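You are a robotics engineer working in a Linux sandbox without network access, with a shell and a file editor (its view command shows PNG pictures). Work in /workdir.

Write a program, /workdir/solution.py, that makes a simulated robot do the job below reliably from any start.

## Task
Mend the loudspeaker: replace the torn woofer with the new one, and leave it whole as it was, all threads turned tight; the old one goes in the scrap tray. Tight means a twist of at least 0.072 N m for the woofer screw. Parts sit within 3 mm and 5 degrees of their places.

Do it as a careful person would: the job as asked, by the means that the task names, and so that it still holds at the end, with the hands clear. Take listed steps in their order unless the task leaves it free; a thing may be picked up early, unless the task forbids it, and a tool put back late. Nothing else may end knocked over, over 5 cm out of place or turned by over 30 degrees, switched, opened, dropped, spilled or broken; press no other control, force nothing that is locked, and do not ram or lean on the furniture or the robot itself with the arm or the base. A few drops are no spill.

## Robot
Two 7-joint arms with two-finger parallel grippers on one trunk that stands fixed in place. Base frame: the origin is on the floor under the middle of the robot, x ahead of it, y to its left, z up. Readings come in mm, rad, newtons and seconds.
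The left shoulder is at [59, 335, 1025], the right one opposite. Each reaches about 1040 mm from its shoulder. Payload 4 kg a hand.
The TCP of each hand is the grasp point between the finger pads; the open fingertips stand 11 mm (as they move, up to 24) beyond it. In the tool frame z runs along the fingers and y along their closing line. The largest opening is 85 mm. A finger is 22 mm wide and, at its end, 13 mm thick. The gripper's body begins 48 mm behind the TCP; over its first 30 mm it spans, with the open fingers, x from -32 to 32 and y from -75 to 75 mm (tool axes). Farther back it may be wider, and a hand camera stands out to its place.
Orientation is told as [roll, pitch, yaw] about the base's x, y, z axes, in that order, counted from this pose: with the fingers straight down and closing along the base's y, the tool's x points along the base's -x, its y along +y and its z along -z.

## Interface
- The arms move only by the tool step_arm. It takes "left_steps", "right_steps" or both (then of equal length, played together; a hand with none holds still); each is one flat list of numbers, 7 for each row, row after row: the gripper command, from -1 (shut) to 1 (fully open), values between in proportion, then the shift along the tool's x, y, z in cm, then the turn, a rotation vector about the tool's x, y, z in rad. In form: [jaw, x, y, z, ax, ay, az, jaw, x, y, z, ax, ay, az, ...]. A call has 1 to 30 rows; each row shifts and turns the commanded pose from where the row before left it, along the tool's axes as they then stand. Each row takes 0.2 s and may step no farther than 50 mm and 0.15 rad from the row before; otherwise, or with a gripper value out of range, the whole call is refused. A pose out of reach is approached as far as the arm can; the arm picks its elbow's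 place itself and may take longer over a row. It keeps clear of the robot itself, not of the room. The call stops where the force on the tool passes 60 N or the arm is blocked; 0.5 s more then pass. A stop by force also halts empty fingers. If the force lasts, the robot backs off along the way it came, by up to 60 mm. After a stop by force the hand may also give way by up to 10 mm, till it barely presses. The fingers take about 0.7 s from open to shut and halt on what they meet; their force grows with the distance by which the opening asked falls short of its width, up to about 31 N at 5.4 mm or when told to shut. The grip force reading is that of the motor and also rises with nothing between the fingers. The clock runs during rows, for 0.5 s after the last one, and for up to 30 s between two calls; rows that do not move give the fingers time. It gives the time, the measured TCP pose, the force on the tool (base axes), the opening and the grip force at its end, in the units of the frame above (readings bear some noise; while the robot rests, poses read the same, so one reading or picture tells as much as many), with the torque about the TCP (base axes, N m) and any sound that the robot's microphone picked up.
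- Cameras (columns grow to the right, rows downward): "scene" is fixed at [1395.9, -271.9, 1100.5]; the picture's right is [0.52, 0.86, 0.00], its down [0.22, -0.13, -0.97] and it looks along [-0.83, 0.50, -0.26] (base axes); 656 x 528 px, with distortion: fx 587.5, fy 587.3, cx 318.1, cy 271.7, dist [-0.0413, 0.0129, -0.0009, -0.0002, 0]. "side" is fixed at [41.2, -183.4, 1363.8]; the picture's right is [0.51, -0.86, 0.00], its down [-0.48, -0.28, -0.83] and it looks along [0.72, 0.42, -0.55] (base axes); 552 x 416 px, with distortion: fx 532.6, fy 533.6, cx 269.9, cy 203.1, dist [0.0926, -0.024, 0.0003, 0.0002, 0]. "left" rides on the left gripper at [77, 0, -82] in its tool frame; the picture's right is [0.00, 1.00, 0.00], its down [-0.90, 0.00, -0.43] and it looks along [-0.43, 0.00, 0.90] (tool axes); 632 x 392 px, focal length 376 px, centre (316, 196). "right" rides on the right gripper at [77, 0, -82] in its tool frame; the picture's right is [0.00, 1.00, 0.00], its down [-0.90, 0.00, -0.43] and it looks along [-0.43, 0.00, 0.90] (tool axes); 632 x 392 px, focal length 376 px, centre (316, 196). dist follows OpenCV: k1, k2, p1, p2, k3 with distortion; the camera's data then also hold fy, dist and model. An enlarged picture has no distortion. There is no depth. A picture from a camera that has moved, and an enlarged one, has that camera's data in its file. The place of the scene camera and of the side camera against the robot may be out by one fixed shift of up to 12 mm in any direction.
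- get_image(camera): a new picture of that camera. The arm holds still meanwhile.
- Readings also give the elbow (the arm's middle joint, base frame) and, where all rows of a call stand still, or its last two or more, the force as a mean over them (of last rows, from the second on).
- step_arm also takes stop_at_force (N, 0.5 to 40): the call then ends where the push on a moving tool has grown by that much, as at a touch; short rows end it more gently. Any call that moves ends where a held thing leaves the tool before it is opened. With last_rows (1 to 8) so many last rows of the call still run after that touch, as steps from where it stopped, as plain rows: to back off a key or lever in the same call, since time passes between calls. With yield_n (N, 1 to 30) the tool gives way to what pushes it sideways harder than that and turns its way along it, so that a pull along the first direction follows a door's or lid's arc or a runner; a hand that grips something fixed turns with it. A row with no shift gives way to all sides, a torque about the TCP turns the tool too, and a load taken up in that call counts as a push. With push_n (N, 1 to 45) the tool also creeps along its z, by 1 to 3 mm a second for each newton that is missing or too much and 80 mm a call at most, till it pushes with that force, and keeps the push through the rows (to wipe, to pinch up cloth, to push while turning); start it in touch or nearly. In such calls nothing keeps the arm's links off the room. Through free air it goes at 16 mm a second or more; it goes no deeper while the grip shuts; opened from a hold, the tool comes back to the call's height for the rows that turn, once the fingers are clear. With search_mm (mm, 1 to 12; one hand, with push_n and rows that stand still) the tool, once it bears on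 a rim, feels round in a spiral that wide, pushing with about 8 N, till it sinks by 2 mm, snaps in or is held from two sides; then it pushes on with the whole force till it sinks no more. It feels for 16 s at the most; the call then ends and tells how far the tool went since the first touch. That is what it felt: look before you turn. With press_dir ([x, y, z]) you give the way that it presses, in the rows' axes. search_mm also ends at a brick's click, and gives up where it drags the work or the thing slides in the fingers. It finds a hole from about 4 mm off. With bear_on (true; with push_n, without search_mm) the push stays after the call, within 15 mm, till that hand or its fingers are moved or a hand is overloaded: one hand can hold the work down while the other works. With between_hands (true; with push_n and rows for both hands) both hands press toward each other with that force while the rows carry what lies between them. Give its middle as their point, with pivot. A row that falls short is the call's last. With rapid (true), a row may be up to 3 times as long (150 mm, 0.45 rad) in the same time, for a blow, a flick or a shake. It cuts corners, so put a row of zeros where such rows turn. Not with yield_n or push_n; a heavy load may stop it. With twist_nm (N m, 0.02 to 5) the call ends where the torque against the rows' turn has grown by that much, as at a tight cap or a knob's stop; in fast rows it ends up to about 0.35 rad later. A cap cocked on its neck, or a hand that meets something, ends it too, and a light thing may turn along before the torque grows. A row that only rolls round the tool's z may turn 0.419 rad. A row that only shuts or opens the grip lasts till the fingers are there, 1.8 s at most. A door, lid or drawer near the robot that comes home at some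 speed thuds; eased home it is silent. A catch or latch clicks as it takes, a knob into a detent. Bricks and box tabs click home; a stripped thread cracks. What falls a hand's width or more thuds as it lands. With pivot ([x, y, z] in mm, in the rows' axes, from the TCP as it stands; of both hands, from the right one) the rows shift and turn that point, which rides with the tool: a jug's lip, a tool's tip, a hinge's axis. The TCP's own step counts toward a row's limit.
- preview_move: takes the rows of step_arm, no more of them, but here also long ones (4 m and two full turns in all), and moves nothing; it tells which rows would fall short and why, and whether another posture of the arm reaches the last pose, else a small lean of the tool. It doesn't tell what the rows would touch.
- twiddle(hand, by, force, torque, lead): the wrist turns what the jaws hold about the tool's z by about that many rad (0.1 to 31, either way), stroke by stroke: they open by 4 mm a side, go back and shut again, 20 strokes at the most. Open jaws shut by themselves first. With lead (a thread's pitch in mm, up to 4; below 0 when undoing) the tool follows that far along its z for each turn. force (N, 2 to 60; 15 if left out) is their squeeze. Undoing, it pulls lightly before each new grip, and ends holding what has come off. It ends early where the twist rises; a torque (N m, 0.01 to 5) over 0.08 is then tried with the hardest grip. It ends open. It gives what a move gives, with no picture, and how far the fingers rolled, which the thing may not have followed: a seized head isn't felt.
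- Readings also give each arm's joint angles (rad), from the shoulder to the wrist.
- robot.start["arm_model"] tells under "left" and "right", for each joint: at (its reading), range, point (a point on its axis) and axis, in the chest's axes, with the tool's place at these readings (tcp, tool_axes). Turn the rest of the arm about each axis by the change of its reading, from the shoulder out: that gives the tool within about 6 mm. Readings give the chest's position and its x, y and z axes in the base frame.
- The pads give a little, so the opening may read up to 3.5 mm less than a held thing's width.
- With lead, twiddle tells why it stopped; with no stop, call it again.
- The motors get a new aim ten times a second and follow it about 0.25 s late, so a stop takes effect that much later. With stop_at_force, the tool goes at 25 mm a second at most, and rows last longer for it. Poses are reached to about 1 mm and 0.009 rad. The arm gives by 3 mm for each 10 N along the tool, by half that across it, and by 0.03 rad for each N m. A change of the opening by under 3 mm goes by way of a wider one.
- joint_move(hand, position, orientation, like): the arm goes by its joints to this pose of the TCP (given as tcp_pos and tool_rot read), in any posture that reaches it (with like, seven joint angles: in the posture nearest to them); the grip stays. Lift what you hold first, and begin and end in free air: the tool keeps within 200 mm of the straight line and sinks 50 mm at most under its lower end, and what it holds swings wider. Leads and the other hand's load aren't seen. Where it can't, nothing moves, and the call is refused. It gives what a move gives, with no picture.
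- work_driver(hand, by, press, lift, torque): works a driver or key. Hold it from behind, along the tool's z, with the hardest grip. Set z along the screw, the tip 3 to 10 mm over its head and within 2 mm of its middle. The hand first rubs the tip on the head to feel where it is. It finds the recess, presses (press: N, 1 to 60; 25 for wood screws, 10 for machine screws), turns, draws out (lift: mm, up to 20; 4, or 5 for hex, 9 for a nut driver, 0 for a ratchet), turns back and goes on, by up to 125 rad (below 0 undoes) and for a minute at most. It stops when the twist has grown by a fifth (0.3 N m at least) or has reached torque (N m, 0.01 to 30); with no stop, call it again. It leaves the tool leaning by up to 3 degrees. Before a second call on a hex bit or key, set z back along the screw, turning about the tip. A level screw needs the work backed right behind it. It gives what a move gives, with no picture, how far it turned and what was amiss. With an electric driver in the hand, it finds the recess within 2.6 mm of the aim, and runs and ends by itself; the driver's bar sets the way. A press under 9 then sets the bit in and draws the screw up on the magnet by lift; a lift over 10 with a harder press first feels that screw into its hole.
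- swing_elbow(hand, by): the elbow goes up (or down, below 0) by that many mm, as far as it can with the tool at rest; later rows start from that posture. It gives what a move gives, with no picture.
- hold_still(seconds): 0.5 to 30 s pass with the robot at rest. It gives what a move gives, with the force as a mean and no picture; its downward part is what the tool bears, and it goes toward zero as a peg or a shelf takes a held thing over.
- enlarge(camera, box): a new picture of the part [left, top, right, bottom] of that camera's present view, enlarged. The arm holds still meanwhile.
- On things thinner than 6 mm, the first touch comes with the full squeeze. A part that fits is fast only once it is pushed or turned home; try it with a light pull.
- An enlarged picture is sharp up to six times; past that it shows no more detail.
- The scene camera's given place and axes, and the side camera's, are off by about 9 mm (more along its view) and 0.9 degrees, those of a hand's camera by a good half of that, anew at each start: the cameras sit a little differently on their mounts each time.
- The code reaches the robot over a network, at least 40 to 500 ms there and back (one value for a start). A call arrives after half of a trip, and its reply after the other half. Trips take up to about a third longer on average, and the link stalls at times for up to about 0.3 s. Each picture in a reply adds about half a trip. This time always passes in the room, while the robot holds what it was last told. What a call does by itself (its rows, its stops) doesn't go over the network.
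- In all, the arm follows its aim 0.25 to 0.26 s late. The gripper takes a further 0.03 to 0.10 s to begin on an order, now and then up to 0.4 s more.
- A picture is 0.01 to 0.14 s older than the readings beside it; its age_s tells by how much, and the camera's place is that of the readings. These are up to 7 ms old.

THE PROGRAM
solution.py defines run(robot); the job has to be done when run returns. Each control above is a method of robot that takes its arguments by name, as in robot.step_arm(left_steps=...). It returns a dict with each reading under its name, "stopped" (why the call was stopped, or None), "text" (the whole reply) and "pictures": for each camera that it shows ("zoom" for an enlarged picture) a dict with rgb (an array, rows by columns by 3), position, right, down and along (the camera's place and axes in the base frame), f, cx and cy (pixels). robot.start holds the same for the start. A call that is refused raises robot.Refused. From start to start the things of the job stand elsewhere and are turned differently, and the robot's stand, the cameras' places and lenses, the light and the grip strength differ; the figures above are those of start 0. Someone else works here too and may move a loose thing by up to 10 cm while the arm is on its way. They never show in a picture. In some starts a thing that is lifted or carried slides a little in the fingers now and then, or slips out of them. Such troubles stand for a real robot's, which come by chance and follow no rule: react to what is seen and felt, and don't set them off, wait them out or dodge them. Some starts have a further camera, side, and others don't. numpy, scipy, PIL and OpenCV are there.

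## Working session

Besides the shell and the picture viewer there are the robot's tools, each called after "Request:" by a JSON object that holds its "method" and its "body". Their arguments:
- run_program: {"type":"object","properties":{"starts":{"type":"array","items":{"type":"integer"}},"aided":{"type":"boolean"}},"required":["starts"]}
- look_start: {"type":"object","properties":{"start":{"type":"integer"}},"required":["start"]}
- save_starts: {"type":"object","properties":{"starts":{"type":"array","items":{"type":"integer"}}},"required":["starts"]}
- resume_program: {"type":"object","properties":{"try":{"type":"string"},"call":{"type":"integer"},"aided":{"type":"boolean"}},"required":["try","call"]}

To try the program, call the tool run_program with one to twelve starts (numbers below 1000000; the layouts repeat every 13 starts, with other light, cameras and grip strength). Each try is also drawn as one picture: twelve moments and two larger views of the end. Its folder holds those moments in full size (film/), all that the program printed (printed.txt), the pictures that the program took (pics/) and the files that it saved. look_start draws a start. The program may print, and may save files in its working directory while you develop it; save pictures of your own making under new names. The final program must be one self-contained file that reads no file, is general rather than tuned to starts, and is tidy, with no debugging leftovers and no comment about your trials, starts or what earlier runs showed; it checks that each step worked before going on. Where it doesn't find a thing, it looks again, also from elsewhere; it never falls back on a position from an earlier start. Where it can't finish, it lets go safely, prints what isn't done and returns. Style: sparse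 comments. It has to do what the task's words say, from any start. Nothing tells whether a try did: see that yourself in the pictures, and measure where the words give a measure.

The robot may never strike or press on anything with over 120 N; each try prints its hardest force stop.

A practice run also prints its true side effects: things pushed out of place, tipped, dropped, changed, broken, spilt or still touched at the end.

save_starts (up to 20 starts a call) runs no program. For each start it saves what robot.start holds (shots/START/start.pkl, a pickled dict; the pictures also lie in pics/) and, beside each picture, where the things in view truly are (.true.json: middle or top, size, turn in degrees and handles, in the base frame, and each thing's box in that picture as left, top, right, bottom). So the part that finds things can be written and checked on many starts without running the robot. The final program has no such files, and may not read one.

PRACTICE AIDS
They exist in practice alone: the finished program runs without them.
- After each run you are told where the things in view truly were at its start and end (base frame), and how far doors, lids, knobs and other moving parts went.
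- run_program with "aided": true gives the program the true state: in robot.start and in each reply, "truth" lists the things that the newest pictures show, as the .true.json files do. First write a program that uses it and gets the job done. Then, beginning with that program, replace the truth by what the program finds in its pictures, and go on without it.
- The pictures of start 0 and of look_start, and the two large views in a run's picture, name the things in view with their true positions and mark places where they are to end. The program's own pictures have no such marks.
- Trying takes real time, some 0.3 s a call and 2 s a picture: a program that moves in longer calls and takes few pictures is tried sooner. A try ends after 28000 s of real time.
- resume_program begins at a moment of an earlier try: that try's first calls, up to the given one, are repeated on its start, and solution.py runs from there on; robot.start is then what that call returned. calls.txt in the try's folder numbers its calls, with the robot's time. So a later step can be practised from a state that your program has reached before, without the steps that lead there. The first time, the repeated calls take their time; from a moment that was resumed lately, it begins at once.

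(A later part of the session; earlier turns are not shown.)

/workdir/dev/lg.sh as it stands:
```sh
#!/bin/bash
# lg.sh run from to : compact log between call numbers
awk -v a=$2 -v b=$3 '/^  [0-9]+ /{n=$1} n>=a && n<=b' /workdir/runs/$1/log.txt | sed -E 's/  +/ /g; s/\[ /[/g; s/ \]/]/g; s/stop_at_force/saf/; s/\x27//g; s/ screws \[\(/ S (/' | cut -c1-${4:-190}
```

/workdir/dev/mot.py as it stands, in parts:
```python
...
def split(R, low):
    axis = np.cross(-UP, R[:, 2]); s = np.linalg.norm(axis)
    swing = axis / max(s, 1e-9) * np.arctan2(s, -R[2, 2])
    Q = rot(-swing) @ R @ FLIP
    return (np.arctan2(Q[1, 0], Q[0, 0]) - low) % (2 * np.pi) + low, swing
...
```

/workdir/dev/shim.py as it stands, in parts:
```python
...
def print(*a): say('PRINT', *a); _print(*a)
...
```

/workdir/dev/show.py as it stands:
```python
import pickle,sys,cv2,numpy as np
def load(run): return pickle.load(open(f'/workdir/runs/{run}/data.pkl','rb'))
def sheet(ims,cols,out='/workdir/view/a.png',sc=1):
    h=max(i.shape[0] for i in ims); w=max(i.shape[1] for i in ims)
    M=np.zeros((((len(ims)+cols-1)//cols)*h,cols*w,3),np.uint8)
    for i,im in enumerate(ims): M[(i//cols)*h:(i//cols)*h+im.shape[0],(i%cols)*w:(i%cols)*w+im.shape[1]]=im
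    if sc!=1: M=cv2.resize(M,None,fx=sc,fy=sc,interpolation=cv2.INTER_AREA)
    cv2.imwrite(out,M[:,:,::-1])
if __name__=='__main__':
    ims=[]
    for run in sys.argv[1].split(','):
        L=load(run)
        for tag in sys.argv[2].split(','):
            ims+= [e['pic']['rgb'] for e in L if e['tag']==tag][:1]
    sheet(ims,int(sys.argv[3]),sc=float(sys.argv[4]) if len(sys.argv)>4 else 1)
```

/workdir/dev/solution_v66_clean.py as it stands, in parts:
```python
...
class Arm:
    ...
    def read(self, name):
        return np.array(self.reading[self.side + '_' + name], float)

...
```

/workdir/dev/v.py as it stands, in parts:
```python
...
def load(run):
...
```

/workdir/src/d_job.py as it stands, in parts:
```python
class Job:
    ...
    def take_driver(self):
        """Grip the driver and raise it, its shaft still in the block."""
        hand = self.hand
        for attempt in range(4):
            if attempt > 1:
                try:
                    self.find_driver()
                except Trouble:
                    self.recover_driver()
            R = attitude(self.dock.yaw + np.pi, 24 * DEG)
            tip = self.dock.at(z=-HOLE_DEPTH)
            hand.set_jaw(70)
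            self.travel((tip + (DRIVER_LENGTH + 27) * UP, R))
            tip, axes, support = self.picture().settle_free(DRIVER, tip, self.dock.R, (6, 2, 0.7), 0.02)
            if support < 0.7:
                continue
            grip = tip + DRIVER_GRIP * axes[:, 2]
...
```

Request:
{"method": "run_program", "body": {"starts": [300,301,302,303,304,305,306,307,308,309], "aided": true}}

```text
start 300: the program ran to its end; ended at 146 s after 65 calls; force stops 0; side effects: speaker tools power on the floor; picture: runs/069_start300/film.png
truly, at the start (base frame, mm): spare loudspeaker middle [634.0, 93.0, 806.0], turned 2.0 degrees; new woofer middle [437.0, -4.0, 773.0], turned 90.0 degrees; woofer screw middle [597.0, 13.0, 867.0], turned 2.0 degrees; woofer screw middle [595.0, 91.0, 867.0], turned 2.0 degrees; woofer screw middle [675.0, 15.0, 867.0], turned 2.0 degrees; woofer screw middle [673.0, 93.0, 867.0], turned 2.0 degrees; torn woofer middle [635.0, 53.0, 853.0], turned 2.0 degrees; scrap tray top [835.0, 25.0, 744.0], turned 0.0 degrees; electric cross screwdriver middle [362.0, 232.0, 899.0], turned 5.0 degrees; cross screwdriver middle [445.0, 238.0, 841.0], turned 5.0 degrees; way bar (green end pushed in: it drives in; red: o middle [361.0, 237.0, 848.0], slid to -5.0 (shut -5.0, open 5.0); electric cross screwdriver shaft middle [362.0, 231.0, 795.0], turned to -0.0 degrees (shut 0.0, open 360.0); tool block middle [404.0, 235.0, 775.0], turned 5.0 degrees
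truly, at the end (base frame, mm): spare loudspeaker middle [634.0, 93.0, 806.0], turned 2.0 degrees; new woofer middle [437.0, -4.0, 773.0], turned 90.0 degrees; woofer screw middle [597.0, 13.0, 867.0], turned 2.0 degrees; woofer screw middle [595.0, 91.0, 867.0], turned 2.0 degrees; woofer screw middle [675.0, 15.0, 867.0], turned 2.0 degrees; woofer screw middle [673.0, 93.0, 867.0], turned 2.0 degrees; torn woofer middle [635.0, 53.0, 853.0], turned 2.0 degrees; scrap tray top [835.0, 25.0, 744.0], turned 0.0 degrees; scrap tray middle [835.0, 25.0, 755.0], turned 0.0 degrees; screw stand middle [855.0, 183.0, 746.0], turned -7.0 degrees; leaflet middle [816.0, 370.0, 873.0], turned -6.0 degrees; cross screwdriver middle [448.0, 234.0, 841.0], turned 10.0 degrees
truly, parts that move: way bar (green end pushed in: it drives in; red: o slides from -5 (shut) to 5 (open) mm: -5 at the start, -5 to -5 on the way, -5 at the end; electric cross screwdriver shaft turns from 0 (shut) to 360 (open) degrees: -0 at the start, -0 to 0.2 on the way, 0.2 at the end
stopped: the left arm did not get there: out of reach. Not done:  drv test, put back driver, take out screws, scrap old woofer, fit new woofer, put in screws, tighten screws, put back driver

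start 301: the program ran to its end; ended at 213 s after 87 calls; force stops 0; side effects: none; picture: runs/069_start301/film.png
truly, at the start (base frame, mm): spare loudspeaker middle [627.0, 62.0, 806.0], turned 3.0 degrees; new woofer middle [450.0, 13.0, 773.0], turned 150.0 degrees; woofer screw middle [593.0, -19.0, 867.0], turned 3.0 degrees; woofer screw middle [589.0, 59.0, 867.0], turned 3.0 degrees; woofer screw middle [671.0, -15.0, 867.0], turned 3.0 degrees; woofer screw middle [666.0, 63.0, 867.0], turned 3.0 degrees; torn woofer middle [630.0, 22.0, 853.0], turned 3.0 degrees; scrap tray top [835.0, 25.0, 744.0], turned 0.0 degrees; electric cross screwdriver middle [353.0, 166.0, 899.0], turned 34.0 degrees; cross screwdriver middle [423.0, 211.0, 841.0], turned 34.0 degrees; way bar (green end pushed in: it drives in; red: o middle [350.0, 169.0, 848.0], slid to -5.0 (shut -5.0, open 5.0); electric cross screwdriver shaft middle [353.0, 165.0, 795.0], turned to -0.0 degrees (shut 0.0, open 360.0); tool block middle [388.0, 188.0, 775.0], turned 34.0 degrees
truly, at the end (base frame, mm): spare loudspeaker middle [627.0, 62.0, 806.0], turned 3.0 degrees; new woofer middle [440.0, 3.0, 773.0], turned 132.0 degrees; woofer screw middle [593.0, -19.0, 867.0], turned 3.0 degrees; woofer screw middle [589.0, 59.0, 867.0], turned 3.0 degrees; woofer screw middle [671.0, -15.0, 867.0], turned 3.0 degrees; woofer screw middle [666.0, 63.0, 867.0], turned 3.0 degrees; torn woofer middle [630.0, 22.0, 853.0], turned 3.0 degrees; scrap tray top [835.0, 25.0, 744.0], turned 0.0 degrees; cross screwdriver middle [424.0, 213.0, 841.0], turned 35.0 degrees; electric cross screwdriver middle [478.0, 70.0, 761.0], turned -151.0 degrees; tool block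 middle [387.0, 190.0, 775.0], turned 35.0 degrees; way bar (green end pushed in: it drives in; red: o middle [503.0, 26.0, 766.0], slid to -5.0 (shut -5.0, open 5.0); electric cross screwdriver shaft middle [528.0, -21.0, 761.0], turned to 0.4 degrees (shut 0.0, open 360.0); leaflet middle [868.0, 351.0, 873.0], turned -7.0 degrees; screw stand middle [867.0, 182.0, 746.0], turned 4.0 degrees; scrap tray middle [835.0, 25.0, 755.0], turned 0.0 degrees
truly, parts that move: way bar (green end pushed in: it drives in; red: o slides from -5 (shut) to 5 (open) mm: -5 at the start, -5 to -5 on the way, -5 at the end; electric cross screwdriver shaft turns from 0 (shut) to 360 (open) degrees: -0 at the start, -0 to 0.4 on the way, 0.4 at the end
stopped: the fallen driver could not be put back. Not done:  drv test, put back driver, take out screws, scrap old woofer, fit new woofer, put in screws, tighten screws, put back driver

start 302: the program ran to its end; ended at 288 s after 94 calls; force stops 0; side effects: none; picture: runs/069_start302/film.png
truly, at the start (base frame, mm): spare loudspeaker middle [682.0, 142.0, 806.0], turned 0.0 degrees; new woofer middle [503.0, 65.0, 773.0], turned -152.0 degrees; woofer screw middle [643.0, 63.0, 867.0], turned 0.0 degrees; woofer screw middle [643.0, 141.0, 867.0], turned 0.0 degrees; woofer screw middle [721.0, 63.0, 867.0], turned 0.0 degrees; woofer screw middle [721.0, 141.0, 867.0], turned 0.0 degrees; torn woofer middle [682.0, 102.0, 853.0], turned 0.0 degrees; scrap tray top [885.0, 75.0, 744.0], turned 0.0 degrees; electric cross screwdriver middle [439.0, 231.0, 899.0], turned 22.0 degrees; cross screwdriver middle [517.0, 261.0, 841.0], turned 22.0 degrees; way bar (green end pushed in: it drives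 in; red: o middle [437.0, 236.0, 848.0], slid to -5.0 (shut -5.0, open 5.0); electric cross screwdriver shaft middle [439.0, 231.0, 795.0], turned to -0.0 degrees (shut 0.0, open 360.0); tool block middle [479.0, 246.0, 775.0], turned 22.0 degrees
truly, at the end (base frame, mm): spare loudspeaker middle [683.0, 142.0, 806.0], turned 0.0 degrees; new woofer middle [497.0, 57.0, 773.0], turned -121.0 degrees; woofer screw middle [644.0, 63.0, 867.0], turned 0.0 degrees; woofer screw middle [644.0, 141.0, 867.0], turned 0.0 degrees; woofer screw middle [722.0, 63.0, 867.0], turned 0.0 degrees; woofer screw middle [722.0, 141.0, 867.0], turned 0.0 degrees; torn woofer middle [683.0, 102.0, 853.0], turned 0.0 degrees; scrap tray top [885.0, 75.0, 744.0], turned 0.0 degrees; cross screwdriver middle [517.0, 268.0, 841.0], turned 22.0 degrees; electric cross screwdriver middle [564.0, 125.0, 761.0], turned -77.0 degrees; way bar (green end pushed in: it drives in; red: o middle [572.0, 75.0, 761.0], slid to 5.0 (shut -5.0, open 5.0); tool block middle [478.0, 249.0, 775.0], turned 23.0 degrees; electric cross screwdriver shaft middle [590.0, 25.0, 761.0], turned to -0.8 degrees (shut 0.0, open 360.0); leaflet middle [825.0, 439.0, 873.0], turned 6.0 degrees; scrap tray middle [885.0, 75.0, 755.0], turned 0.0 degrees
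truly, parts that move: way bar (green end pushed in: it drives in; red: o slides from -5 (shut) to 5 (open) mm: -5 at the start, -5 to 5 on the way, 5 at the end; electric cross screwdriver shaft turns from 0 (shut) to 360 (open) degrees: -0 at the start, -0.8 to -0 on the way, -0.8 at the end
stopped: the fallen driver could not be put back. Not done:  drv test, put back driver, take out screws, scrap old woofer, fit new woofer, put in screws, tighten screws, put back driver

start 303: the program ran to its end; ended at 516 s after 206 calls; force stops 0; side effects: none; picture: runs/069_start303/film.png
truly, at the start (base frame, mm): spare loudspeaker middle [633.0, 41.0, 806.0], turned -10.0 degrees; new woofer middle [409.0, -37.0, 773.0], turned -136.0 degrees; woofer screw middle [581.0, -30.0, 867.0], turned -10.0 degrees; woofer screw middle [594.0, 47.0, 867.0], turned -10.0 degrees; woofer screw middle [658.0, -43.0, 867.0], turned -10.0 degrees; woofer screw middle [671.0, 34.0, 867.0], turned -10.0 degrees; torn woofer middle [626.0, 2.0, 853.0], turned -10.0 degrees; scrap tray top [835.0, -25.0, 744.0], turned 0.0 degrees; electric cross screwdriver middle [380.0, 166.0, 899.0], turned -2.0 degrees; cross screwdriver middle [463.0, 161.0, 841.0], turned -2.0 degrees; way bar (green end pushed in: it drives in; red: o middle [380.0, 170.0, 848.0], slid to -5.0 (shut -5.0, open 5.0); electric cross screwdriver shaft middle [380.0, 165.0, 795.0], turned to -0.0 degrees (shut 0.0, open 360.0); tool block middle [422.0, 163.0, 775.0], turned -2.0 degrees
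truly, at the end (base frame, mm): spare loudspeaker middle [633.0, 41.0, 806.0], turned -9.0 degrees; new woofer middle [408.0, -41.0, 773.0], turned -130.0 degrees; woofer screw middle [582.0, -30.0, 867.0], turned -9.0 degrees; woofer screw middle [594.0, 47.0, 867.0], turned -9.0 degrees; woofer screw middle [658.0, -43.0, 867.0], turned -9.0 degrees; woofer screw middle [671.0, 34.0, 867.0], turned -9.0 degrees; torn woofer middle [626.0, 2.0, 853.0], turned -9.0 degrees; scrap tray top [835.0, -25.0, 744.0], turned 0.0 degrees; electric cross screwdriver middle [407.0, 56.0, 768.0], turned -118.0 degrees; cross screwdriver middle [463.0, 169.0, 841.0], turned -9.0 degrees; way bar (green end pushed in: it drives in; red: o middle [450.0, 29.0, 771.0], slid to -5.0 (shut -5.0, open 5.0); electric cross screwdriver shaft middle [499.0, 7.0, 768.0], turned to 427.4 degrees (shut 0.0, open 360.0); tool block middle [422.0, 169.0, 775.0], turned -2.0 degrees
truly, parts that move: way bar (green end pushed in: it drives in; red: o slides from -5 (shut) to 5 (open) mm: -5 at the start, -5 to -5 on the way, -5 at the end; electric cross screwdriver shaft turns from 0 (shut) to 360 (open) degrees: -0 at the start, -0 to 427.6 on the way, 427.4 at the end
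stopped: the fallen driver could not be put back. Not done:  drv test, put back driver, take out screws, scrap old woofer, fit new woofer, put in screws, tighten screws, put back driver

start 304: the program ran to its end; ended at 247 s after 87 calls; force stops 0; side effects: none; picture: runs/069_start304/film.png
truly, at the start (base frame, mm): spare loudspeaker middle [567.0, -24.0, 806.0], turned -2.0 degrees; new woofer middle [325.0, -67.0, 773.0], turned -56.0 degrees; woofer screw middle [526.0, -102.0, 867.0], turned -2.0 degrees; woofer screw middle [528.0, -24.0, 867.0], turned -2.0 degrees; woofer screw middle [604.0, -105.0, 867.0], turned -2.0 degrees; woofer screw middle [606.0, -27.0, 867.0], turned -2.0 degrees; torn woofer middle [566.0, -64.0, 853.0], turned -2.0 degrees; scrap tray top [785.0, -75.0, 744.0], turned 0.0 degrees; electric cross screwdriver middle [302.0, 128.0, 899.0], turned -22.0 degrees; cross screwdriver middle [379.0, 96.0, 841.0], turned -22.0 degrees; way bar (green end pushed in: it drives in; red: o middle [304.0, 133.0, 848.0], slid to -5.0 (shut -5.0, open 5.0); electric cross screwdriver shaft middle [302.0, 128.0, 795.0], turned to -0.0 degrees (shut 0.0, open 360.0); tool block middle [341.0, 112.0, 775.0], turned -22.0 degrees; leaflet middle [692.0, 236.0, 873.0], turned -7.0 degrees
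truly, at the end (base frame, mm): spare loudspeaker middle [568.0, -25.0, 806.0], turned -2.0 degrees; new woofer middle [376.0, -71.0, 781.0], turned -97.0 degrees; woofer screw middle [526.0, -102.0, 867.0], turned -2.0 degrees; woofer screw middle [529.0, -24.0, 867.0], turned -2.0 degrees; woofer screw middle [604.0, -105.0, 867.0], turned -2.0 degrees; woofer screw middle [607.0, -27.0, 867.0], turned -2.0 degrees; torn woofer middle [567.0, -65.0, 853.0], turned -2.0 degrees; scrap tray top [785.0, -75.0, 744.0], turned 0.0 degrees; cross screwdriver middle [382.0, 103.0, 841.0], turned -26.0 degrees; tool block middle [342.0, 116.0, 775.0], turned -21.0 degrees; electric cross screwdriver middle [346.0, 24.0, 761.0], turned -118.0 degrees; way bar (green end pushed in: it drives in; red: o middle [391.0, 0.0, 766.0], slid to -5.0 (shut -5.0, open 5.0); electric cross screwdriver shaft middle [438.0, -25.0, 761.0], turned to 0.5 degrees (shut 0.0, open 360.0)
truly, parts that move: way bar (green end pushed in: it drives in; red: o slides from -5 (shut) to 5 (open) mm: -5 at the start, -5 to -5 on the way, -5 at the end; electric cross screwdriver shaft turns from 0 (shut) to 360 (open) degrees: -0 at the start, -0 to 0.5 on the way, 0.5 at the end
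stopped: the left arm did not get there: stopped in row 21 (left hand): the arm was blocked (upper arm on something outside); the commanded pose is now the measured one. Not done:  drv test, put back driver, take out screws, scrap old woofer, fit new woofer, put in screws, tighten screws, put back driver

start 305: the program ran to its end; ended at 191 s after 71 calls; force stops 0; side effects: speaker tools power on the floor; picture: runs/069_start305/film.png
truly, at the start (base frame, mm): spare loudspeaker middle [639.0, 80.0, 806.0], turned 0.0 degrees; new woofer middle [441.0, 21.0, 773.0], turned -177.0 degrees; woofer screw middle [600.0, 1.0, 867.0], turned 0.0 degrees; woofer screw middle [600.0, 79.0, 867.0], turned 0.0 degrees; woofer screw middle [678.0, 1.0, 867.0], turned 0.0 degrees; woofer screw middle [678.0, 79.0, 867.0], turned 0.0 degrees; torn woofer middle [639.0, 40.0, 853.0], turned 0.0 degrees; scrap tray top [835.0, 25.0, 744.0], turned 0.0 degrees; electric cross screwdriver middle [379.0, 214.0, 899.0], turned -16.0 degrees; cross screwdriver middle [459.0, 191.0, 841.0], turned -16.0 degrees; way bar (green end pushed in: it drives in; red: o middle [380.0, 219.0, 848.0], slid to -5.0 (shut -5.0, open 5.0); electric cross screwdriver shaft middle [378.0, 214.0, 795.0], turned to -0.0 degrees (shut 0.0, open 360.0); tool block middle [419.0, 202.0, 775.0], turned -16.0 degrees
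truly, at the end (base frame, mm): spare loudspeaker middle [639.0, 80.0, 806.0], turned 0.0 degrees; new woofer middle [443.0, 30.0, 773.0], turned -180.0 degrees; woofer screw middle [600.0, 1.0, 867.0], turned 0.0 degrees; woofer screw middle [600.0, 79.0, 867.0], turned 0.0 degrees; woofer screw middle [678.0, 1.0, 867.0], turned 0.0 degrees; woofer screw middle [678.0, 79.0, 867.0], turned 0.0 degrees; torn woofer middle [639.0, 40.0, 853.0], turned 0.0 degrees; scrap tray top [835.0, 25.0, 744.0], turned 0.0 degrees; cross screwdriver middle [459.0, 191.0, 841.0], turned -16.0 degrees; scrap tray middle [835.0, 25.0, 755.0], turned 0.0 degrees; screw stand middle [828.0, 234.0, 746.0], turned 18.0 degrees
truly, parts that move: way bar (green end pushed in: it drives in; red: o slides from -5 (shut) to 5 (open) mm: -5 at the start, -5 to -5 on the way, -5 at the end; electric cross screwdriver shaft turns from 0 (shut) to 360 (open) degrees: -0 at the start, -0 to 0.3 on the way, 0.3 at the end
stopped: the left arm did not get there: out of reach. Not done:  drv test, put back driver, take out screws, scrap old woofer, fit new woofer, put in screws, tighten screws, put back driver

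start 306: the program ran to its end; ended at 709 s after 277 calls; force stops 0; side effects: speaker tools power on the floor; picture: runs/069_start306/film.png
truly, at the start (base frame, mm): spare loudspeaker middle [628.0, 111.0, 806.0], turned -5.0 degrees; new woofer middle [397.0, 51.0, 773.0], turned -85.0 degrees; woofer screw middle [583.0, 35.0, 867.0], turned -5.0 degrees; woofer screw middle [589.0, 113.0, 867.0], turned -5.0 degrees; woofer screw middle [660.0, 29.0, 867.0], turned -5.0 degrees; woofer screw middle [667.0, 107.0, 867.0], turned -5.0 degrees; torn woofer middle [625.0, 71.0, 853.0], turned -5.0 degrees; scrap tray top [835.0, 75.0, 744.0], turned 0.0 degrees; electric cross screwdriver middle [362.0, 248.0, 899.0], turned -14.0 degrees; cross screwdriver middle [443.0, 227.0, 841.0], turned -14.0 degrees; way bar (green end pushed in: it drives in; red: o middle [363.0, 252.0, 848.0], slid to -5.0 (shut -5.0, open 5.0); electric cross screwdriver shaft middle [362.0, 247.0, 795.0], turned to -0.0 degrees (shut 0.0, open 360.0); tool block middle [403.0, 237.0, 775.0], turned -14.0 degrees; leaflet middle [762.0, 408.0, 873.0], turned -7.0 degrees
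truly, at the end (base frame, mm): spare loudspeaker middle [628.0, 111.0, 806.0], turned -5.0 degrees; new woofer middle [401.0, -9.0, 773.0], turned -99.0 degrees; woofer screw middle [583.0, 35.0, 867.0], turned -5.0 degrees; woofer screw middle [589.0, 113.0, 867.0], turned -5.0 degrees; woofer screw middle [661.0, 29.0, 867.0], turned -5.0 degrees; woofer screw middle [667.0, 107.0, 867.0], turned -5.0 degrees; torn woofer middle [625.0, 71.0, 853.0], turned -5.0 degrees; scrap tray top [835.0, 75.0, 744.0], turned 0.0 degrees; cross screwdriver middle [444.0, 236.0, 841.0], turned -13.0 degrees; tool block middle [403.0, 242.0, 775.0], turned -12.0 degrees; scrap tray middle [835.0, 75.0, 755.0], turned 0.0 degrees
truly, parts that move: way bar (green end pushed in: it drives in; red: o slides from -5 (shut) to 5 (open) mm: -5 at the start, -5 to -5 on the way, -5 at the end; electric cross screwdriver shaft turns from 0 (shut) to 360 (open) degrees: -0 at the start, -0 to 471.6 on the way, 471.6 at the end
stopped: the electric driver is nowhere to be seen. Not done:  drv test, put back driver, take out screws, scrap old woofer, fit new woofer, put in screws, tighten screws, put back driver

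start 307: the program ran to its end; ended at 275 s after 100 calls; force stops 0; side effects: none; picture: runs/069_start307/film.png
truly, at the start (base frame, mm): spare loudspeaker middle [634.0, 77.0, 806.0], turned -10.0 degrees; new woofer middle [408.0, 4.0, 773.0], turned 174.0 degrees; woofer screw middle [583.0, 5.0, 867.0], turned -10.0 degrees; woofer screw middle [596.0, 82.0, 867.0], turned -10.0 degrees; woofer screw middle [660.0, -8.0, 867.0], turned -10.0 degrees; woofer screw middle [673.0, 69.0, 867.0], turned -10.0 degrees; torn woofer middle [628.0, 37.0, 853.0], turned -10.0 degrees; scrap tray top [835.0, 25.0, 744.0], turned 0.0 degrees; electric cross screwdriver middle [376.0, 206.0, 899.0], turned 26.0 degrees; cross screwdriver middle [451.0, 242.0, 841.0], turned 26.0 degrees; way bar (green end pushed in: it drives in; red: o middle [374.0, 210.0, 848.0], slid to -5.0 (shut -5.0, open 5.0); electric cross screwdriver shaft middle [376.0, 205.0, 795.0], turned to -0.0 degrees (shut 0.0, open 360.0); tool block middle [414.0, 224.0, 775.0], turned 26.0 degrees; leaflet middle [759.0, 353.0, 873.0], turned -8.0 degrees
truly, at the end (base frame, mm): spare loudspeaker middle [634.0, 77.0, 806.0], turned -10.0 degrees; new woofer middle [408.0, 4.0, 773.0], turned 174.0 degrees; woofer screw middle [583.0, 5.0, 867.0], turned -10.0 degrees; woofer screw middle [596.0, 82.0, 867.0], turned -10.0 degrees; woofer screw middle [660.0, -8.0, 867.0], turned -10.0 degrees; woofer screw middle [673.0, 69.0, 867.0], turned -10.0 degrees; torn woofer middle [628.0, 37.0, 853.0], turned -10.0 degrees; scrap tray top [835.0, 25.0, 744.0], turned 0.0 degrees; cross screwdriver middle [449.0, 247.0, 841.0], turned 34.0 degrees; tool block middle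 [412.0, 229.0, 775.0], turned 24.0 degrees; electric cross screwdriver middle [401.0, 135.0, 761.0], turned 110.0 degrees; way bar (green end pushed in: it drives in; red: o middle [353.0, 118.0, 766.0], slid to -5.0 (shut -5.0, open 5.0); electric cross screwdriver shaft middle [303.0, 100.0, 761.0], turned to -0.3 degrees (shut 0.0, open 360.0); leaflet middle [759.0, 353.0, 873.0], turned -8.0 degrees
truly, parts that move: way bar (green end pushed in: it drives in; red: o slides from -5 (shut) to 5 (open) mm: -5 at the start, -5 to -5 on the way, -5 at the end; electric cross screwdriver shaft turns from 0 (shut) to 360 (open) degrees: -0 at the start, -0.3 to -0 on the way, -0.3 at the end
stopped: the fallen driver could not be put back. Not done:  drv test, put back driver, take out screws, scrap old woofer, fit new woofer, put in screws, tighten screws, put back driver

start 308: the program ran to its end; ended at 245 s after 97 calls; force stops 0; side effects: none; picture: runs/069_start308/film.png
truly, at the start (base frame, mm): spare loudspeaker middle [640.0, 227.0, 806.0], turned -5.0 degrees; new woofer middle [401.0, 87.0, 773.0], turned 69.0 degrees; woofer screw middle [594.0, 151.0, 867.0], turned -5.0 degrees; woofer screw middle [601.0, 229.0, 867.0], turned -5.0 degrees; woofer screw middle [672.0, 144.0, 867.0], turned -5.0 degrees; woofer screw middle [679.0, 222.0, 867.0], turned -5.0 degrees; torn woofer middle [637.0, 187.0, 853.0], turned -5.0 degrees; scrap tray top [835.0, 125.0, 744.0], turned 0.0 degrees; electric cross screwdriver middle [346.0, 206.0, 899.0], turned -1.0 degrees; cross screwdriver middle [429.0, 204.0, 841.0], turned -1.0 degrees; electric cross screwdriver shaft middle [345.0, 205.0, 795.0], turned to -0.0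 degrees (shut 0.0, open 360.0); tool block middle [388.0, 204.0, 775.0], turned -1.0 degrees; leaflet middle [672.0, 508.0, 873.0], turned 11.0 degrees
truly, at the end (base frame, mm): spare loudspeaker middle [640.0, 227.0, 806.0], turned -5.0 degrees; new woofer middle [403.0, 88.0, 773.0], turned 67.0 degrees; woofer screw middle [594.0, 151.0, 867.0], turned -5.0 degrees; woofer screw middle [601.0, 229.0, 867.0], turned -5.0 degrees; woofer screw middle [672.0, 144.0, 867.0], turned -5.0 degrees; woofer screw middle [679.0, 222.0, 867.0], turned -5.0 degrees; torn woofer middle [637.0, 187.0, 853.0], turned -5.0 degrees; scrap tray top [835.0, 125.0, 744.0], turned 0.0 degrees; cross screwdriver middle [426.0, 213.0, 841.0], turned 23.0 degrees; electric cross screwdriver middle [422.0, 153.0, 824.0], turned -89.0 degrees; way bar (green end pushed in: it drives in; red: o middle [456.0, 118.0, 812.0], slid to -5.0 (shut -5.0, open 5.0); electric cross screwdriver shaft middle [485.0, 75.0, 797.0], turned to -0.5 degrees (shut 0.0, open 360.0); tool block middle [386.0, 210.0, 775.0], turned 1.0 degrees
truly, parts that move: electric cross screwdriver shaft turns from 0 (shut) to 360 (open) degrees: -0 at the start, -0.5 to -0 on the way, -0.5 at the end; way bar (green end pushed in: it drives in; red: o slides from -5 (shut) to 5 (open) mm: -5 at the start, -5 to -5 on the way, -5 at the end
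stopped: the fallen driver could not be put back. Not done:  drv test, put back driver, take out screws, scrap old woofer, fit new woofer, put in screws, tighten screws, put back driver

start 309: the program ran to its end; ended at 271 s after 96 calls; force stops 0; side effects: none; picture: runs/069_start309/film.png
truly, at the start (base frame, mm): spare loudspeaker middle [634.0, 25.0, 806.0], turned 10.0 degrees; new woofer middle [376.0, -28.0, 773.0], turned -70.0 degrees; woofer screw middle [610.0, -60.0, 867.0], turned 10.0 degrees; woofer screw middle [596.0, 17.0, 867.0], turned 10.0 degrees; woofer screw middle [687.0, -46.0, 867.0], turned 10.0 degrees; woofer screw middle [673.0, 31.0, 867.0], turned 10.0 degrees; torn woofer middle [641.0, -15.0, 853.0], turned 10.0 degrees; scrap tray top [835.0, -25.0, 744.0], turned 0.0 degrees; electric cross screwdriver middle [379.0, 178.0, 899.0], turned -16.0 degrees; cross screwdriver middle [459.0, 154.0, 841.0], turned -16.0 degrees; way bar (green end pushed in: it drives in; red: o middle [380.0, 183.0, 848.0], slid to -5.0 (shut -5.0, open 5.0); electric cross screwdriver shaft middle [379.0, 178.0, 795.0], turned to -0.0 degrees (shut 0.0, open 360.0); tool block middle [419.0, 166.0, 775.0], turned -16.0 degrees; leaflet middle [760.0, 357.0, 873.0], turned -4.0 degrees; screw stand middle [811.0, 141.0, 746.0], turned 19.0 degrees
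truly, at the end (base frame, mm): spare loudspeaker middle [634.0, 25.0, 806.0], turned 10.0 degrees; new woofer middle [376.0, -28.0, 773.0], turned -69.0 degrees; woofer screw middle [610.0, -60.0, 867.0], turned 10.0 degrees; woofer screw middle [596.0, 17.0, 867.0], turned 10.0 degrees; woofer screw middle [687.0, -46.0, 867.0], turned 10.0 degrees; woofer screw middle [673.0, 31.0, 867.0], turned 10.0 degrees; torn woofer middle [641.0, -15.0, 853.0], turned 10.0 degrees; scrap tray top [835.0, -25.0, 744.0], turned 0.0 degrees; cross screwdriver middle [461.0, 159.0, 841.0], turned -65.0 degrees; tool block middle [419.0, 169.0, 775.0], turned -16.0 degrees; electric cross screwdriver middle [403.0, 86.0, 761.0], turned -129.0 degrees; way bar (green end pushed in: it drives in; red: o middle [442.0, 54.0, 766.0], slid to -5.0 (shut -5.0, open 5.0); electric cross screwdriver shaft middle [483.0, 20.0, 761.0], turned to -0.4 degrees (shut 0.0, open 360.0)
truly, parts that move: way bar (green end pushed in: it drives in; red: o slides from -5 (shut) to 5 (open) mm: -5 at the start, -5 to -5 on the way, -5 at the end; electric cross screwdriver shaft turns from 0 (shut) to 360 (open) degrees: -0 at the start, -0.4 to -0 on the way, -0.4 at the end
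stopped: the fallen driver could not be put back. Not done:  drv test, put back driver, take out screws, scrap old woofer, fit new woofer, put in screws, tighten screws, put back driver
```

```bash
cd /workdir; for s in 301 302 303 304 306 307 308 309; do echo "== $s"; python - $s <<'E'
import sys,re
out=[];sups=[]
for l in open('/workdir/runs/069_start%s/log.txt'%sys.argv[1]):
    l=re.sub(r' +',' ',l.strip())
    if 'free LYING' in l: sups.append(float(l.split()[-1])); continue
    if sups: out.append(l.split()[0] if 0 else 'v%.2f'%max(sups)); sups=[]
    if l.startswith('#PLAN'): out.append('\nDROP')
    if l.startswith('#FALLEN err'): out.append('err'+l[15:])
    if l.startswith('# feed'): out.append(l[2:])
    if l.startswith('#RESULT'): out.append(l[:50])
    if 'TOUCH' in l and 'stand_driver l' in l: out.append('T')
    if 'stand_driver l 4 ' in l: out.append('w'+l.split(' w ')[1].split()[0])
print(' '.join(out)[:900])
E
done; grep -h "out of reach\|blocked" runs/069_start30[045]/log.txt | sed -E 's/  +/ /g; s/recover_driver/rd/' | cut -c1-330
```

```text
== 301

DROP v0.72 v0.49 v0.48 v0.73 v0.49 v0.48 v0.73 v0.52 v0.48 v0.72 v0.50 v0.48 #RESULT failed the fallen driver could not be put 
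== 302

DROP v0.83 v0.71 err [ 1.1 -1.9 0.35] T w62.8 w61.9 v0.84 v0.69 err [ 3.83 -1.89 0.34] T w62.5 w61.9 v0.84 v0.69 err [ 3.79 -1.97 0.15] T w62.6 w62.1 v0.84 v0.70 err [ 0.9 -1.78 0.15] T w62.9 w62.4 #RESULT failed the fallen driver could not be put 
== 303

DROP v0.93 v0.66 err [2.65 0.87 0.66] w42.0 feed False [-7.14 6.67 27.01] v0.95 v0.66 err [2.45 0.96 1.15] w42.0 feed True [-1.23 -0.05 -0.24] T w70.5 #RESULT ok 
DROP v0.50 v0.16 v0.34 v0.46 v0.21 v0.23 v0.50 v0.16 v0.31 v0.47 v0.26 v0.20 #RESULT failed the fallen driver could not be put 
== 304

DROP v0.78 v0.60 err [ 1.59 -2.32 0.22] T w62.2 w62.2 v0.78 v0.61 err [ 0.91 -2.51 0.18] T w62.2 w62.2 v0.78 v0.63 err [ 0.77 -2.36 0.04] T w62.6 w62.2 #RESULT failed the left arm did not get there: sto
== 306

DROP v0.77 v0.64 err [ 2.44 -2.51 -0.29] w42.0 feed True [ 0.1 -1.55 -2.26] T w70.3 #RESULT ok 
DROP v0.84 v0.73 err [ 1.06 -0.18 0.83] w46.0 feed False [-6.93 6.81 26.7 ] v0.82 v0.74 err [ 1.27 -0.69 3.48] w46.1 feed True [-1.41 -4.56 -0.36] T w70.5 #RESULT ok 
DROP v0.09 v0.07 #RESULT failed the electric driver is nowhere to b
== 307

DROP v0.96 v0.49 v0.72 err [ 2.08 -0.63 -0.62] T w62.1 w62.1 v0.97 v0.55 err [ 6.86 -0.88 -0.64] T w62.1 w62.3 v0.98 v0.51 v0.73 err [ 1.05 -0.95 -0.73] T w62.2 w61.9 v0.97 v0.49 v0.84 err [ 1.53 -0.69 -0.76] T w62.4 w61.9 #RESULT failed the fallen driver could not be put 
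== 308

DROP v0.76 v0.79 err [ 0.9 -0.61 -0.39] w47.3 w61.6 w61.6 v0.76 v0.79 err [ 1.17 -0.63 -0.45] w47.7 w61.7 w61.8 v0.78 v0.79 err [1.1 0.17 0.31] w47.2 w61.6 w61.6 v0.77 v0.80 err [1. 0.18 0.22] w47.3 w62.9 w62.9 #RESULT failed the fallen driver could not be put 
== 309

DROP v0.71 v0.29 v0.62 err [ -2.88 -2.61 -331.19] T w61.8 w61.8 v0.74 v0.64 err [ 4.55 -2.1 -0.32] T w61.8 w61.8 v0.73 v0.64 err [ 4.56 -2.26 -0.42] T w61.8 w61.8 v0.75 v0.64 err [ 4.51 -2.28 -0.52] T w61.8 w61.8 #RESULT failed the fallen driver could not be put 
 54 125 rd/stand_driver/find_fallen_driver/sight_fallen_driver l 24 [ 755.6 11.2 1031. ] F [ 0.5 -0.3 -1. ] Tz 0.0 w 0.3 j 0.05 0.32 !! ['left hand out of reach, approached as far as the arm can: row 20 (row 20: joint 4 at its end (1 is at the shoulder); short by 10.0 mm and 0.07 rad)']
 55 127 rd/stand_driver/find_fallen_driver/sight_fallen_driver l 4 [ 760.6 10.5 1029.1] F [0.3 0.4 0.2] Tz 0.0 w 0.3 j 0.05 0.27 !! ['left hand out of reach, approached as far as the arm can: row 1 (row 1: joint 4 at its end (1 is at the shoulder); short by 9.0 mm and 0.052 rad)']
 59 138 rd/stand_driver/find_fallen_driver/sight_fallen_driver l 13 [ 764.3 58. 1099.2] F [ 0.3 0.6 -0.1] Tz -0.05 w 0.3 j 0.05 0.06 !! ['left hand out of reach, approached as far as the arm can: row 5 (row 5: joint 4 at its end (1 is at the shoulder); short by 25.0 mm and 0.105 rad)']
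 60 140 rd/stand_driver/find_fallen_driver/sight_fallen_driver l 8 [ 763.3 54.5 1099.6] F [-0.6 0.5 0.3] Tz 0.0 w 0.3 j 0.05 0.06 !! ['left hand out of reach, approached as far as the arm can: row 1 (row 1: joint 4 at its end (1 is at the shoulder); short by 27.0 mm and 0.105 rad)']
#RESULT failed the left arm did not get there: out of reach ((42, [596.0, 93.0, 904.0], [-0.01, 0.0, 1.0]), (42, [595.0, 92.0, 1057.0], 0, -176.0))
PRINT stopped: the left arm did not get there: out of reach. Not done: drv test, put back driver, take out screws, scrap old woofer, fit new woofer, put in screws, tighten screws, put back driver
 63 144 let_go/set_down l 3 [ 761.2 54.8 1108.7] F [ 0.5 -0.7 -0.5] Tz 0.02 w 14.9 j 0.04 0.05 !! ['left hand out of reach, approached as far as the arm can: row 2 (row 2: joint 4 at its end (1 is at the shoulder); short by 11.0 mm and 0.0 rad)']
 64 145 let_go/set_down l 2 [ 760.2 54.5 1111.3] F [-0.5 -0.7 0.3] Tz -0.01 w 14.9 j 0.02 0.05 !! ['left hand out of reach, approached as far as the arm can: row 1 (row 1: joint 4 at its end (1 is at the shoulder); short by 9.0 mm and 0.017 rad)']
 83 240 rd l 30 [ 286.2 98.2 1015.7] F [-0.3 -0.1 0.1] Tz -0.01 w 62.2 j 1.98 0.50 !! ['the left upper arm leant on something, up to 51 N', 'hardest press of base, trunk or arm so far: 46 N', 'stops so far: 1', 'stopped in row 21 (left hand): the arm was blocked (upper arm on something outside); the commanded pose is now the mea
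#RESULT failed the left arm did not get there: stopped in row 21 (left hand): the arm was blocked (upper arm on something outside); the commanded pose is now the measured one ((83, [482.0, -48.0, 761.0], [-0.88, 0.47, 0.0]), (83, [346.0, 24.0, 761.0], 90, -118.0))
PRINT stopped: the left arm did not get there: stopped in row 21 (left hand): the arm was blocked (upper arm on something outside); the commanded pose is now the measured one. Not done: drv test, put back driver, take out screws, scrap old woofer, fit new woofer, put in screws, tighten screws, put back driver
 65 182 rd/stand_driver/find_fallen_driver/sight_fallen_driver l 12 [ 731.5 71.5 1117.1] F [ 0.2 -0.1 0.2] Tz 0.0 w 0.0 j 0.04 0.03 !! ['left hand out of reach, approached as far as the arm can: row 6 (row 6: joint 4 at its end (1 is at the shoulder); short by 20.0 mm and 0.07 rad)']
 66 184 rd/stand_driver/find_fallen_driver/sight_fallen_driver l 6 [ 731.5 71.5 1117.2] F [ 0.2 -0.4 0.6] Tz 0.0 w 0.0 j 0.04 0.03 !! ['left hand out of reach, approached as far as the arm can: row 1 (row 1: joint 4 at its end (1 is at the shoulder); short by 32.0 mm and 0.122 rad)']
#RESULT failed the left arm did not get there: out of reach ((41, [600.0, -2.0, 905.0], [0.0, 0.01, 1.0]), (41, [599.0, 0.0, 1058.0], 1, 177.0))
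PRINT stopped: the left arm did not get there: out of reach. Not done: drv test, put back driver, take out screws, scrap old woofer, fit new woofer, put in screws, tighten screws, put back driver
 69 188 let_go/set_down l 3 [ 731.4 72.2 1120.9] F [ 0.6 -0.6 0.1] Tz 0.05 w 15.1 j 0.02 0.02 !! ['left hand out of reach, approached as far as the arm can: row 1 (row 1: joint 4 at its end (1 is at the shoulder); short by 6.0 mm and 0.0 rad)']
 70 190 let_go/set_down l 3 [ 730. 72.5 1124.2] F [0.1 0.1 0.7] Tz 0.01 w 15.1 j 0.03 0.02 !! ['left hand out of reach, approached as far as the arm can: row 1 (row 1: joint 4 at its end (1 is at the shoulder); short by 5.0 mm and 0.0 rad)']
```

```bash
cd /workdir; python - <<'E'
exec(open('dev/v.py').read())
from PIL import Image
rows=[[],[]]
for s in (301,302,304,307,308,309):
    L=[e for e in load('069_start%d'%s) if e['tag'].endswith('sight_fallen_driver') and e['kind']=='enlarge']
    for k in (0,1): rows[k].append(cv2.resize(L[k]['pic']['rgb'],(256,256),interpolation=cv2.INTER_AREA))
Image.fromarray(np.vstack([np.hstack(r) for r in rows])).save('view/drv3.png'); print(L[0]['pic']['rgb'].shape)
E
for s in 302 304 307 309; do grep -E "stand_driver l .*(TOUCH)|#FALLEN \[" runs/069_start$s/log.txt | head -2 | sed -E 's/  +/ /g; s/recover_driver/rd/' | cut -c1-200; done; dev/lg.sh 069_start304 78 83 150 | grep -v free
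```

```text
(392, 632, 3)
#FALLEN [558.9 137.39 763.49] axis [-25.41 96.71 0.84] tip [601.08 -23.16 762.1 ] true ((50, [603.0, -23.0, 761.0], [-0.25, 0.97, 0.0]), (50, [564.0, 125.0, 761.0], 90, -77.0))
 52 139 rd/stand_driver l 16 {'stop_at_force': 5} [555.3 156. 843.4] F [-0.6 0.9 4.4] Tz 0.14 w 62.8 j 1.75 1.35 !! ['TOUCH']
#FALLEN [333.82 27.33 762.95] axis [-88.5 46.56 0.22] tip [480.72 -49.96 762.59] true ((49, [482.0, -48.0, 761.0], [-0.88, 0.47, 0.0]), (49, [346.0, 24.0, 761.0], 90, -118.0))
 52 130 rd/stand_driver l 17 {'stop_at_force': 5} [328.5 30.2 787.8] F [-1.1 -0.4 1.8] Tz 0.01 w 62.5 j 1.98 2.35 !! ['TOUCH']
#FALLEN [412.41 139.6 760.15] axis [94.08 33.86 -1.77] tip [256.24 83.39 763.09] true ((52, [257.0, 83.0, 761.0], [0.94, 0.34, 0.0]), (52, [401.0, 135.0, 761.0], 90, 110.0))
 54 128 rd/stand_driver l 16 {'stop_at_force': 5} [419.5 141.7 812.1] F [-0.2 0.5 0.1] Tz 0.0 w 62.1 j 1.93 0.27 !! ['TOUCH']
#FALLEN [394.52 95.23 756.53] axis [ 77.58 -63.09 0.97] tip [265.74 199.96 754.93] true ((52, [521.0, -11.0, 761.0], [-0.77, 0.63, 0.0]), (52, [403.0, 86.0, 761.0], 90, -129.0))
 54 136 rd/stand_driver l 16 {'stop_at_force': 5} [410.1 83.1 791.1] F [0.4 0.1 1.7] Tz -0.02 w 61.8 j 1.34 0.04 !! ['TOUCH']
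 78 226 recover_driver/stand_driver l 30 [330.2 28.4 832.3] F [0.3 0.4 0.1] Tz 0.03 w 62.2 j 1.91 1.70 
 79 228 recover_driver/stand_driver l 1 [330.2 28.5 832.3] F [-0.2 -0.3 0.2] Tz 0.04 w 62.2 j 1.91 1.70 
 80 231 recover_driver/stand_driver l 17 {saf: 5} [328.9 29.8 787.8] F [-1.3 -0.1 1.7] Tz 0.03 w 62.6 j 1.95 1.65 !! [TOUCH]
 81 233 recover_driver/stand_driver l 4 [329. 29.8 787.8] F [-0.5 -0.4 1.1] Tz 0.03 w 62.6 j 1.95 1.65 
 82 235 recover_driver/stand_driver l 4 [329.6 31.8 828.7] F [1.2 -0.7 0.4] Tz -0.01 w 62.2 j 1.93 1.70 
 83 240 recover_driver l 30 [286.2 98.2 1015.7] F [-0.3 -0.1 0.1] Tz -0.01 w 62.2 j 1.98 0.50 !! [the left upper arm leant on something, up to 51 N, h
#RESULT failed the left arm did not get there: stopped in row 21 (left hand): the arm was blocked (upper arm on something outside); the commanded pose
PRINT stopped: the left arm did not get there: stopped in row 21 (left hand): the arm was blocked (upper arm on something outside); the commanded pose
```

View /workdir/view/drv3.png

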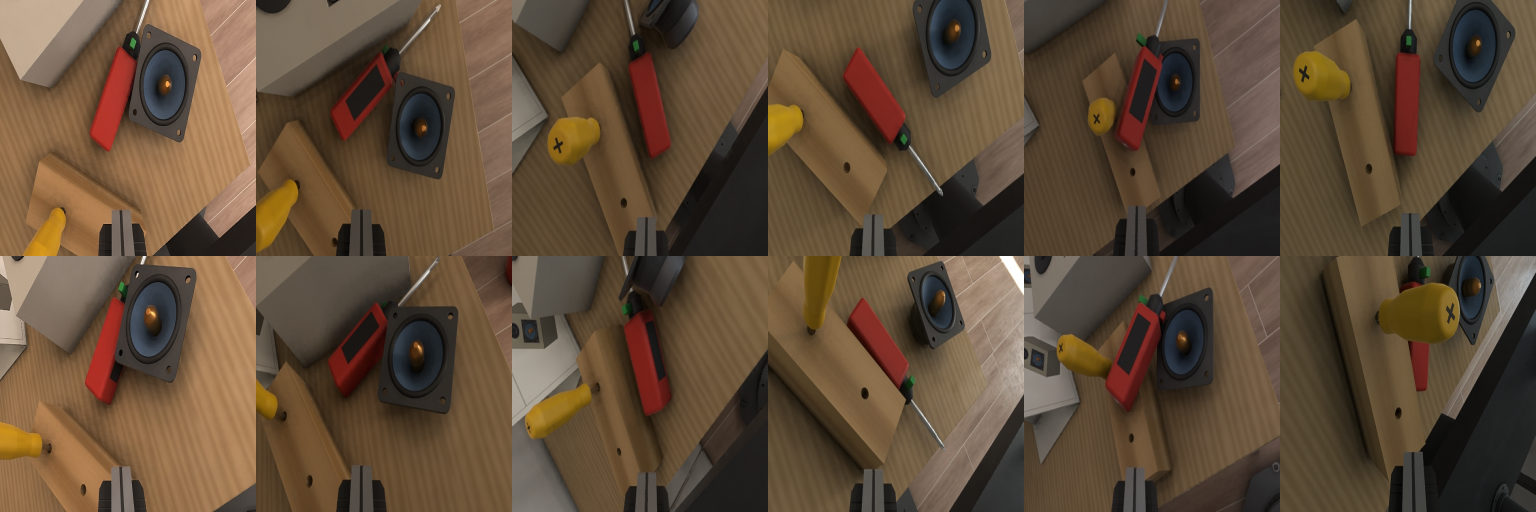

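```bash
cd /workdir; for s in 303 306; do grep -E "feed l 2[0-9]|# feed|BLOCK_HOLE|#FALLEN \[|stand_driver l 4 " runs/069_start$s/log.txt | sed -E "s/  +/ /g; s/recover_driver\/stand_driver//; s/\{'stop_at_force': 6\}//; s/ Tz.* w / w /; s/ j .*!!/ !!/" | cut -c1-150 | head -16; done; python - <<'E'
import re
for l in open('/workdir/runs/069_start304/log.txt'):
    if 'upper arm leant' in l: print(l[:900]); break
E
```

```text
# search BLOCK_HOLE [380. 165.88 810.17] 0.0 sup 1.00
#FALLEN [491.39 99.19 821.04] axis [ 0.92 88.46 46.62] tip [489.86 -47.67 743.65] true ((51, [489.0, -47.0, 741.0], [0.01, 0.88, 0.47]), (51, [491.0, 
 54 125  l 4 [491.4 101.9 830.7] F [ 0.4 -0.4 -0.4] w 42.0 j 1.53 0.74 
 61 139 /feed l 25  [375.7 159.1 989.5] F [0.2 0.6 0.2] w 42.0 !! ['TOUCH']
 64 143 /feed l 25  [370.8 159.7 990. ] F [ 0.2 0.4 -0.1] w 42.0 !! ['TOUCH']
 70 150 /feed l 25  [376.2 154.3 989.8] F [ 0.2 -0.3 0.9] w 42.0 !! ['TOUCH']
 76 158 /feed l 25  [381.6 159.7 989.6] F [-0.3 0.1 -1.7] w 42.0 !! ['TOUCH']
 82 166 /feed l 25  [375.9 164.2 989.9] F [-0.6 0.3 0.1] w 42.0 !! ['TOUCH']
 87 172 /feed l 25  [366.6 159.3 989.8] F [ 0. 0.1 -0.5] w 42.0 !! ['TOUCH']
 93 180 /feed l 25  [383.9 167.5 989.6] F [-0.1 0.2 -0.2] w 42.0 !! ['TOUCH']
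 99 188 /feed l 25  [376.3 149.3 989.8] F [-0.1 -0.7 0.2] w 42.0 !! ['TOUCH']
 102 192 /feed l 25  [369.3 166.6 989.9] F [-0.2 0.1 0.8] w 42.0 !! ['TOUCH']
# feed False [-7.14 6.67 27.01]
# search BLOCK_HOLE [380. 166.02 810.17] 0.0 sup 1.00
#FALLEN [490.14 89.89 816.98] axis [ 0.71 89.73 44.14] tip [488.96 -59.06 743.7 ] true ((115, [488.0, -59.0, 741.0], [0.01, 0.9, 0.44]), (115, [490.0,
 118 246  l 4 [491.1 91.9 826.5] F [-1.8 -2.6 1.3] w 42.0 j 1.53 0.75 
# search BLOCK_HOLE [361.68 250.48 809.58] 0.0 sup 1.00
#FALLEN [457.08 132.87 765.04] axis [-49.33 86.98 0.96] tip [538.98 -11.51 763.44] true ((51, [541.0, -10.0, 761.0], [-0.49, 0.87, 0.0]), (51, [466.0,
 54 125  l 4 [454.1 137.7 773.2] F [-1.5 3.4 3.3] w 42.0 j 1.86 0.20 
 61 145 /feed l 25  [357.8 242.6 959.1] F [-0.6 -1.7 -3.2] w 42.0 j 2.07 0.09 
# feed True [ 0.1 -1.55 -2.26]
 63 151  l 4 [356.7 241.9 916.6] F [ 0.6 0. -0.2] w 70.3 j 2.04 0.02 
# search BLOCK_HOLE [361.76 251.02 809.58] 0.0 sup 1.00
#FALLEN [317.87 176.13 810.97] axis [-13.8 90.27 40.76] tip [340.77 26.29 743.31] true ((98, [341.0, 26.0, 742.0], [-0.15, 0.9, 0.41]), (98, [319.0, 1
 101 258  l 4 [317. 178.3 822.1] F [-0.1 0. 3.1] w 46.0 j 2.19 0.52 
 107 271 /feed l 25  [356.8 244.2 983.4] F [ 0.4 -0.5 -0.6] w 42.2 !! ['TOUCH']
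 113 280 /feed l 25  [350.5 242.9 978.4] F [ 1.6 -2.2 -2. ] w 42.2 !! ['TOUCH']
 119 290 /feed l 25  [356.7 237.5 978.1] F [-2.6 1.1 -2.6] w 42.1 !! ['TOUCH']
 125 298 /feed l 25  [362.1 244. 983.9] F [-0.2 0.3 -3.5] w 42.1 !! ['TOUCH']
 130 305 /feed l 25  [357. 248. 983.5] F [1. 0.3 0. ] w 42.1 !! ['TOUCH']
 134 311 /feed l 25  [346.1 242.5 983.5] F [0.9 0.2 0.2] w 42.1 !! ['TOUCH']
 140 319 /feed l 25  [363.6 251. 983.7] F [ 0.1 -0.2 -2.9] w 42.1 !! ['TOUCH']
  83 240 recover_driver l 30  [ 286.2   98.2 1015.7] F [-0.3 -0.1  0.1] Tz -0.01 w 62.2 j 1.98 0.50 !! ['the left upper arm leant on something, up to 51 N', 'hardest press of base, trunk or arm so far: 46 N', 'stops so far: 1', 'stopped in row 21 (left hand): the arm was blocked (upper arm on something outside); the commanded pose is now the measured one']
```

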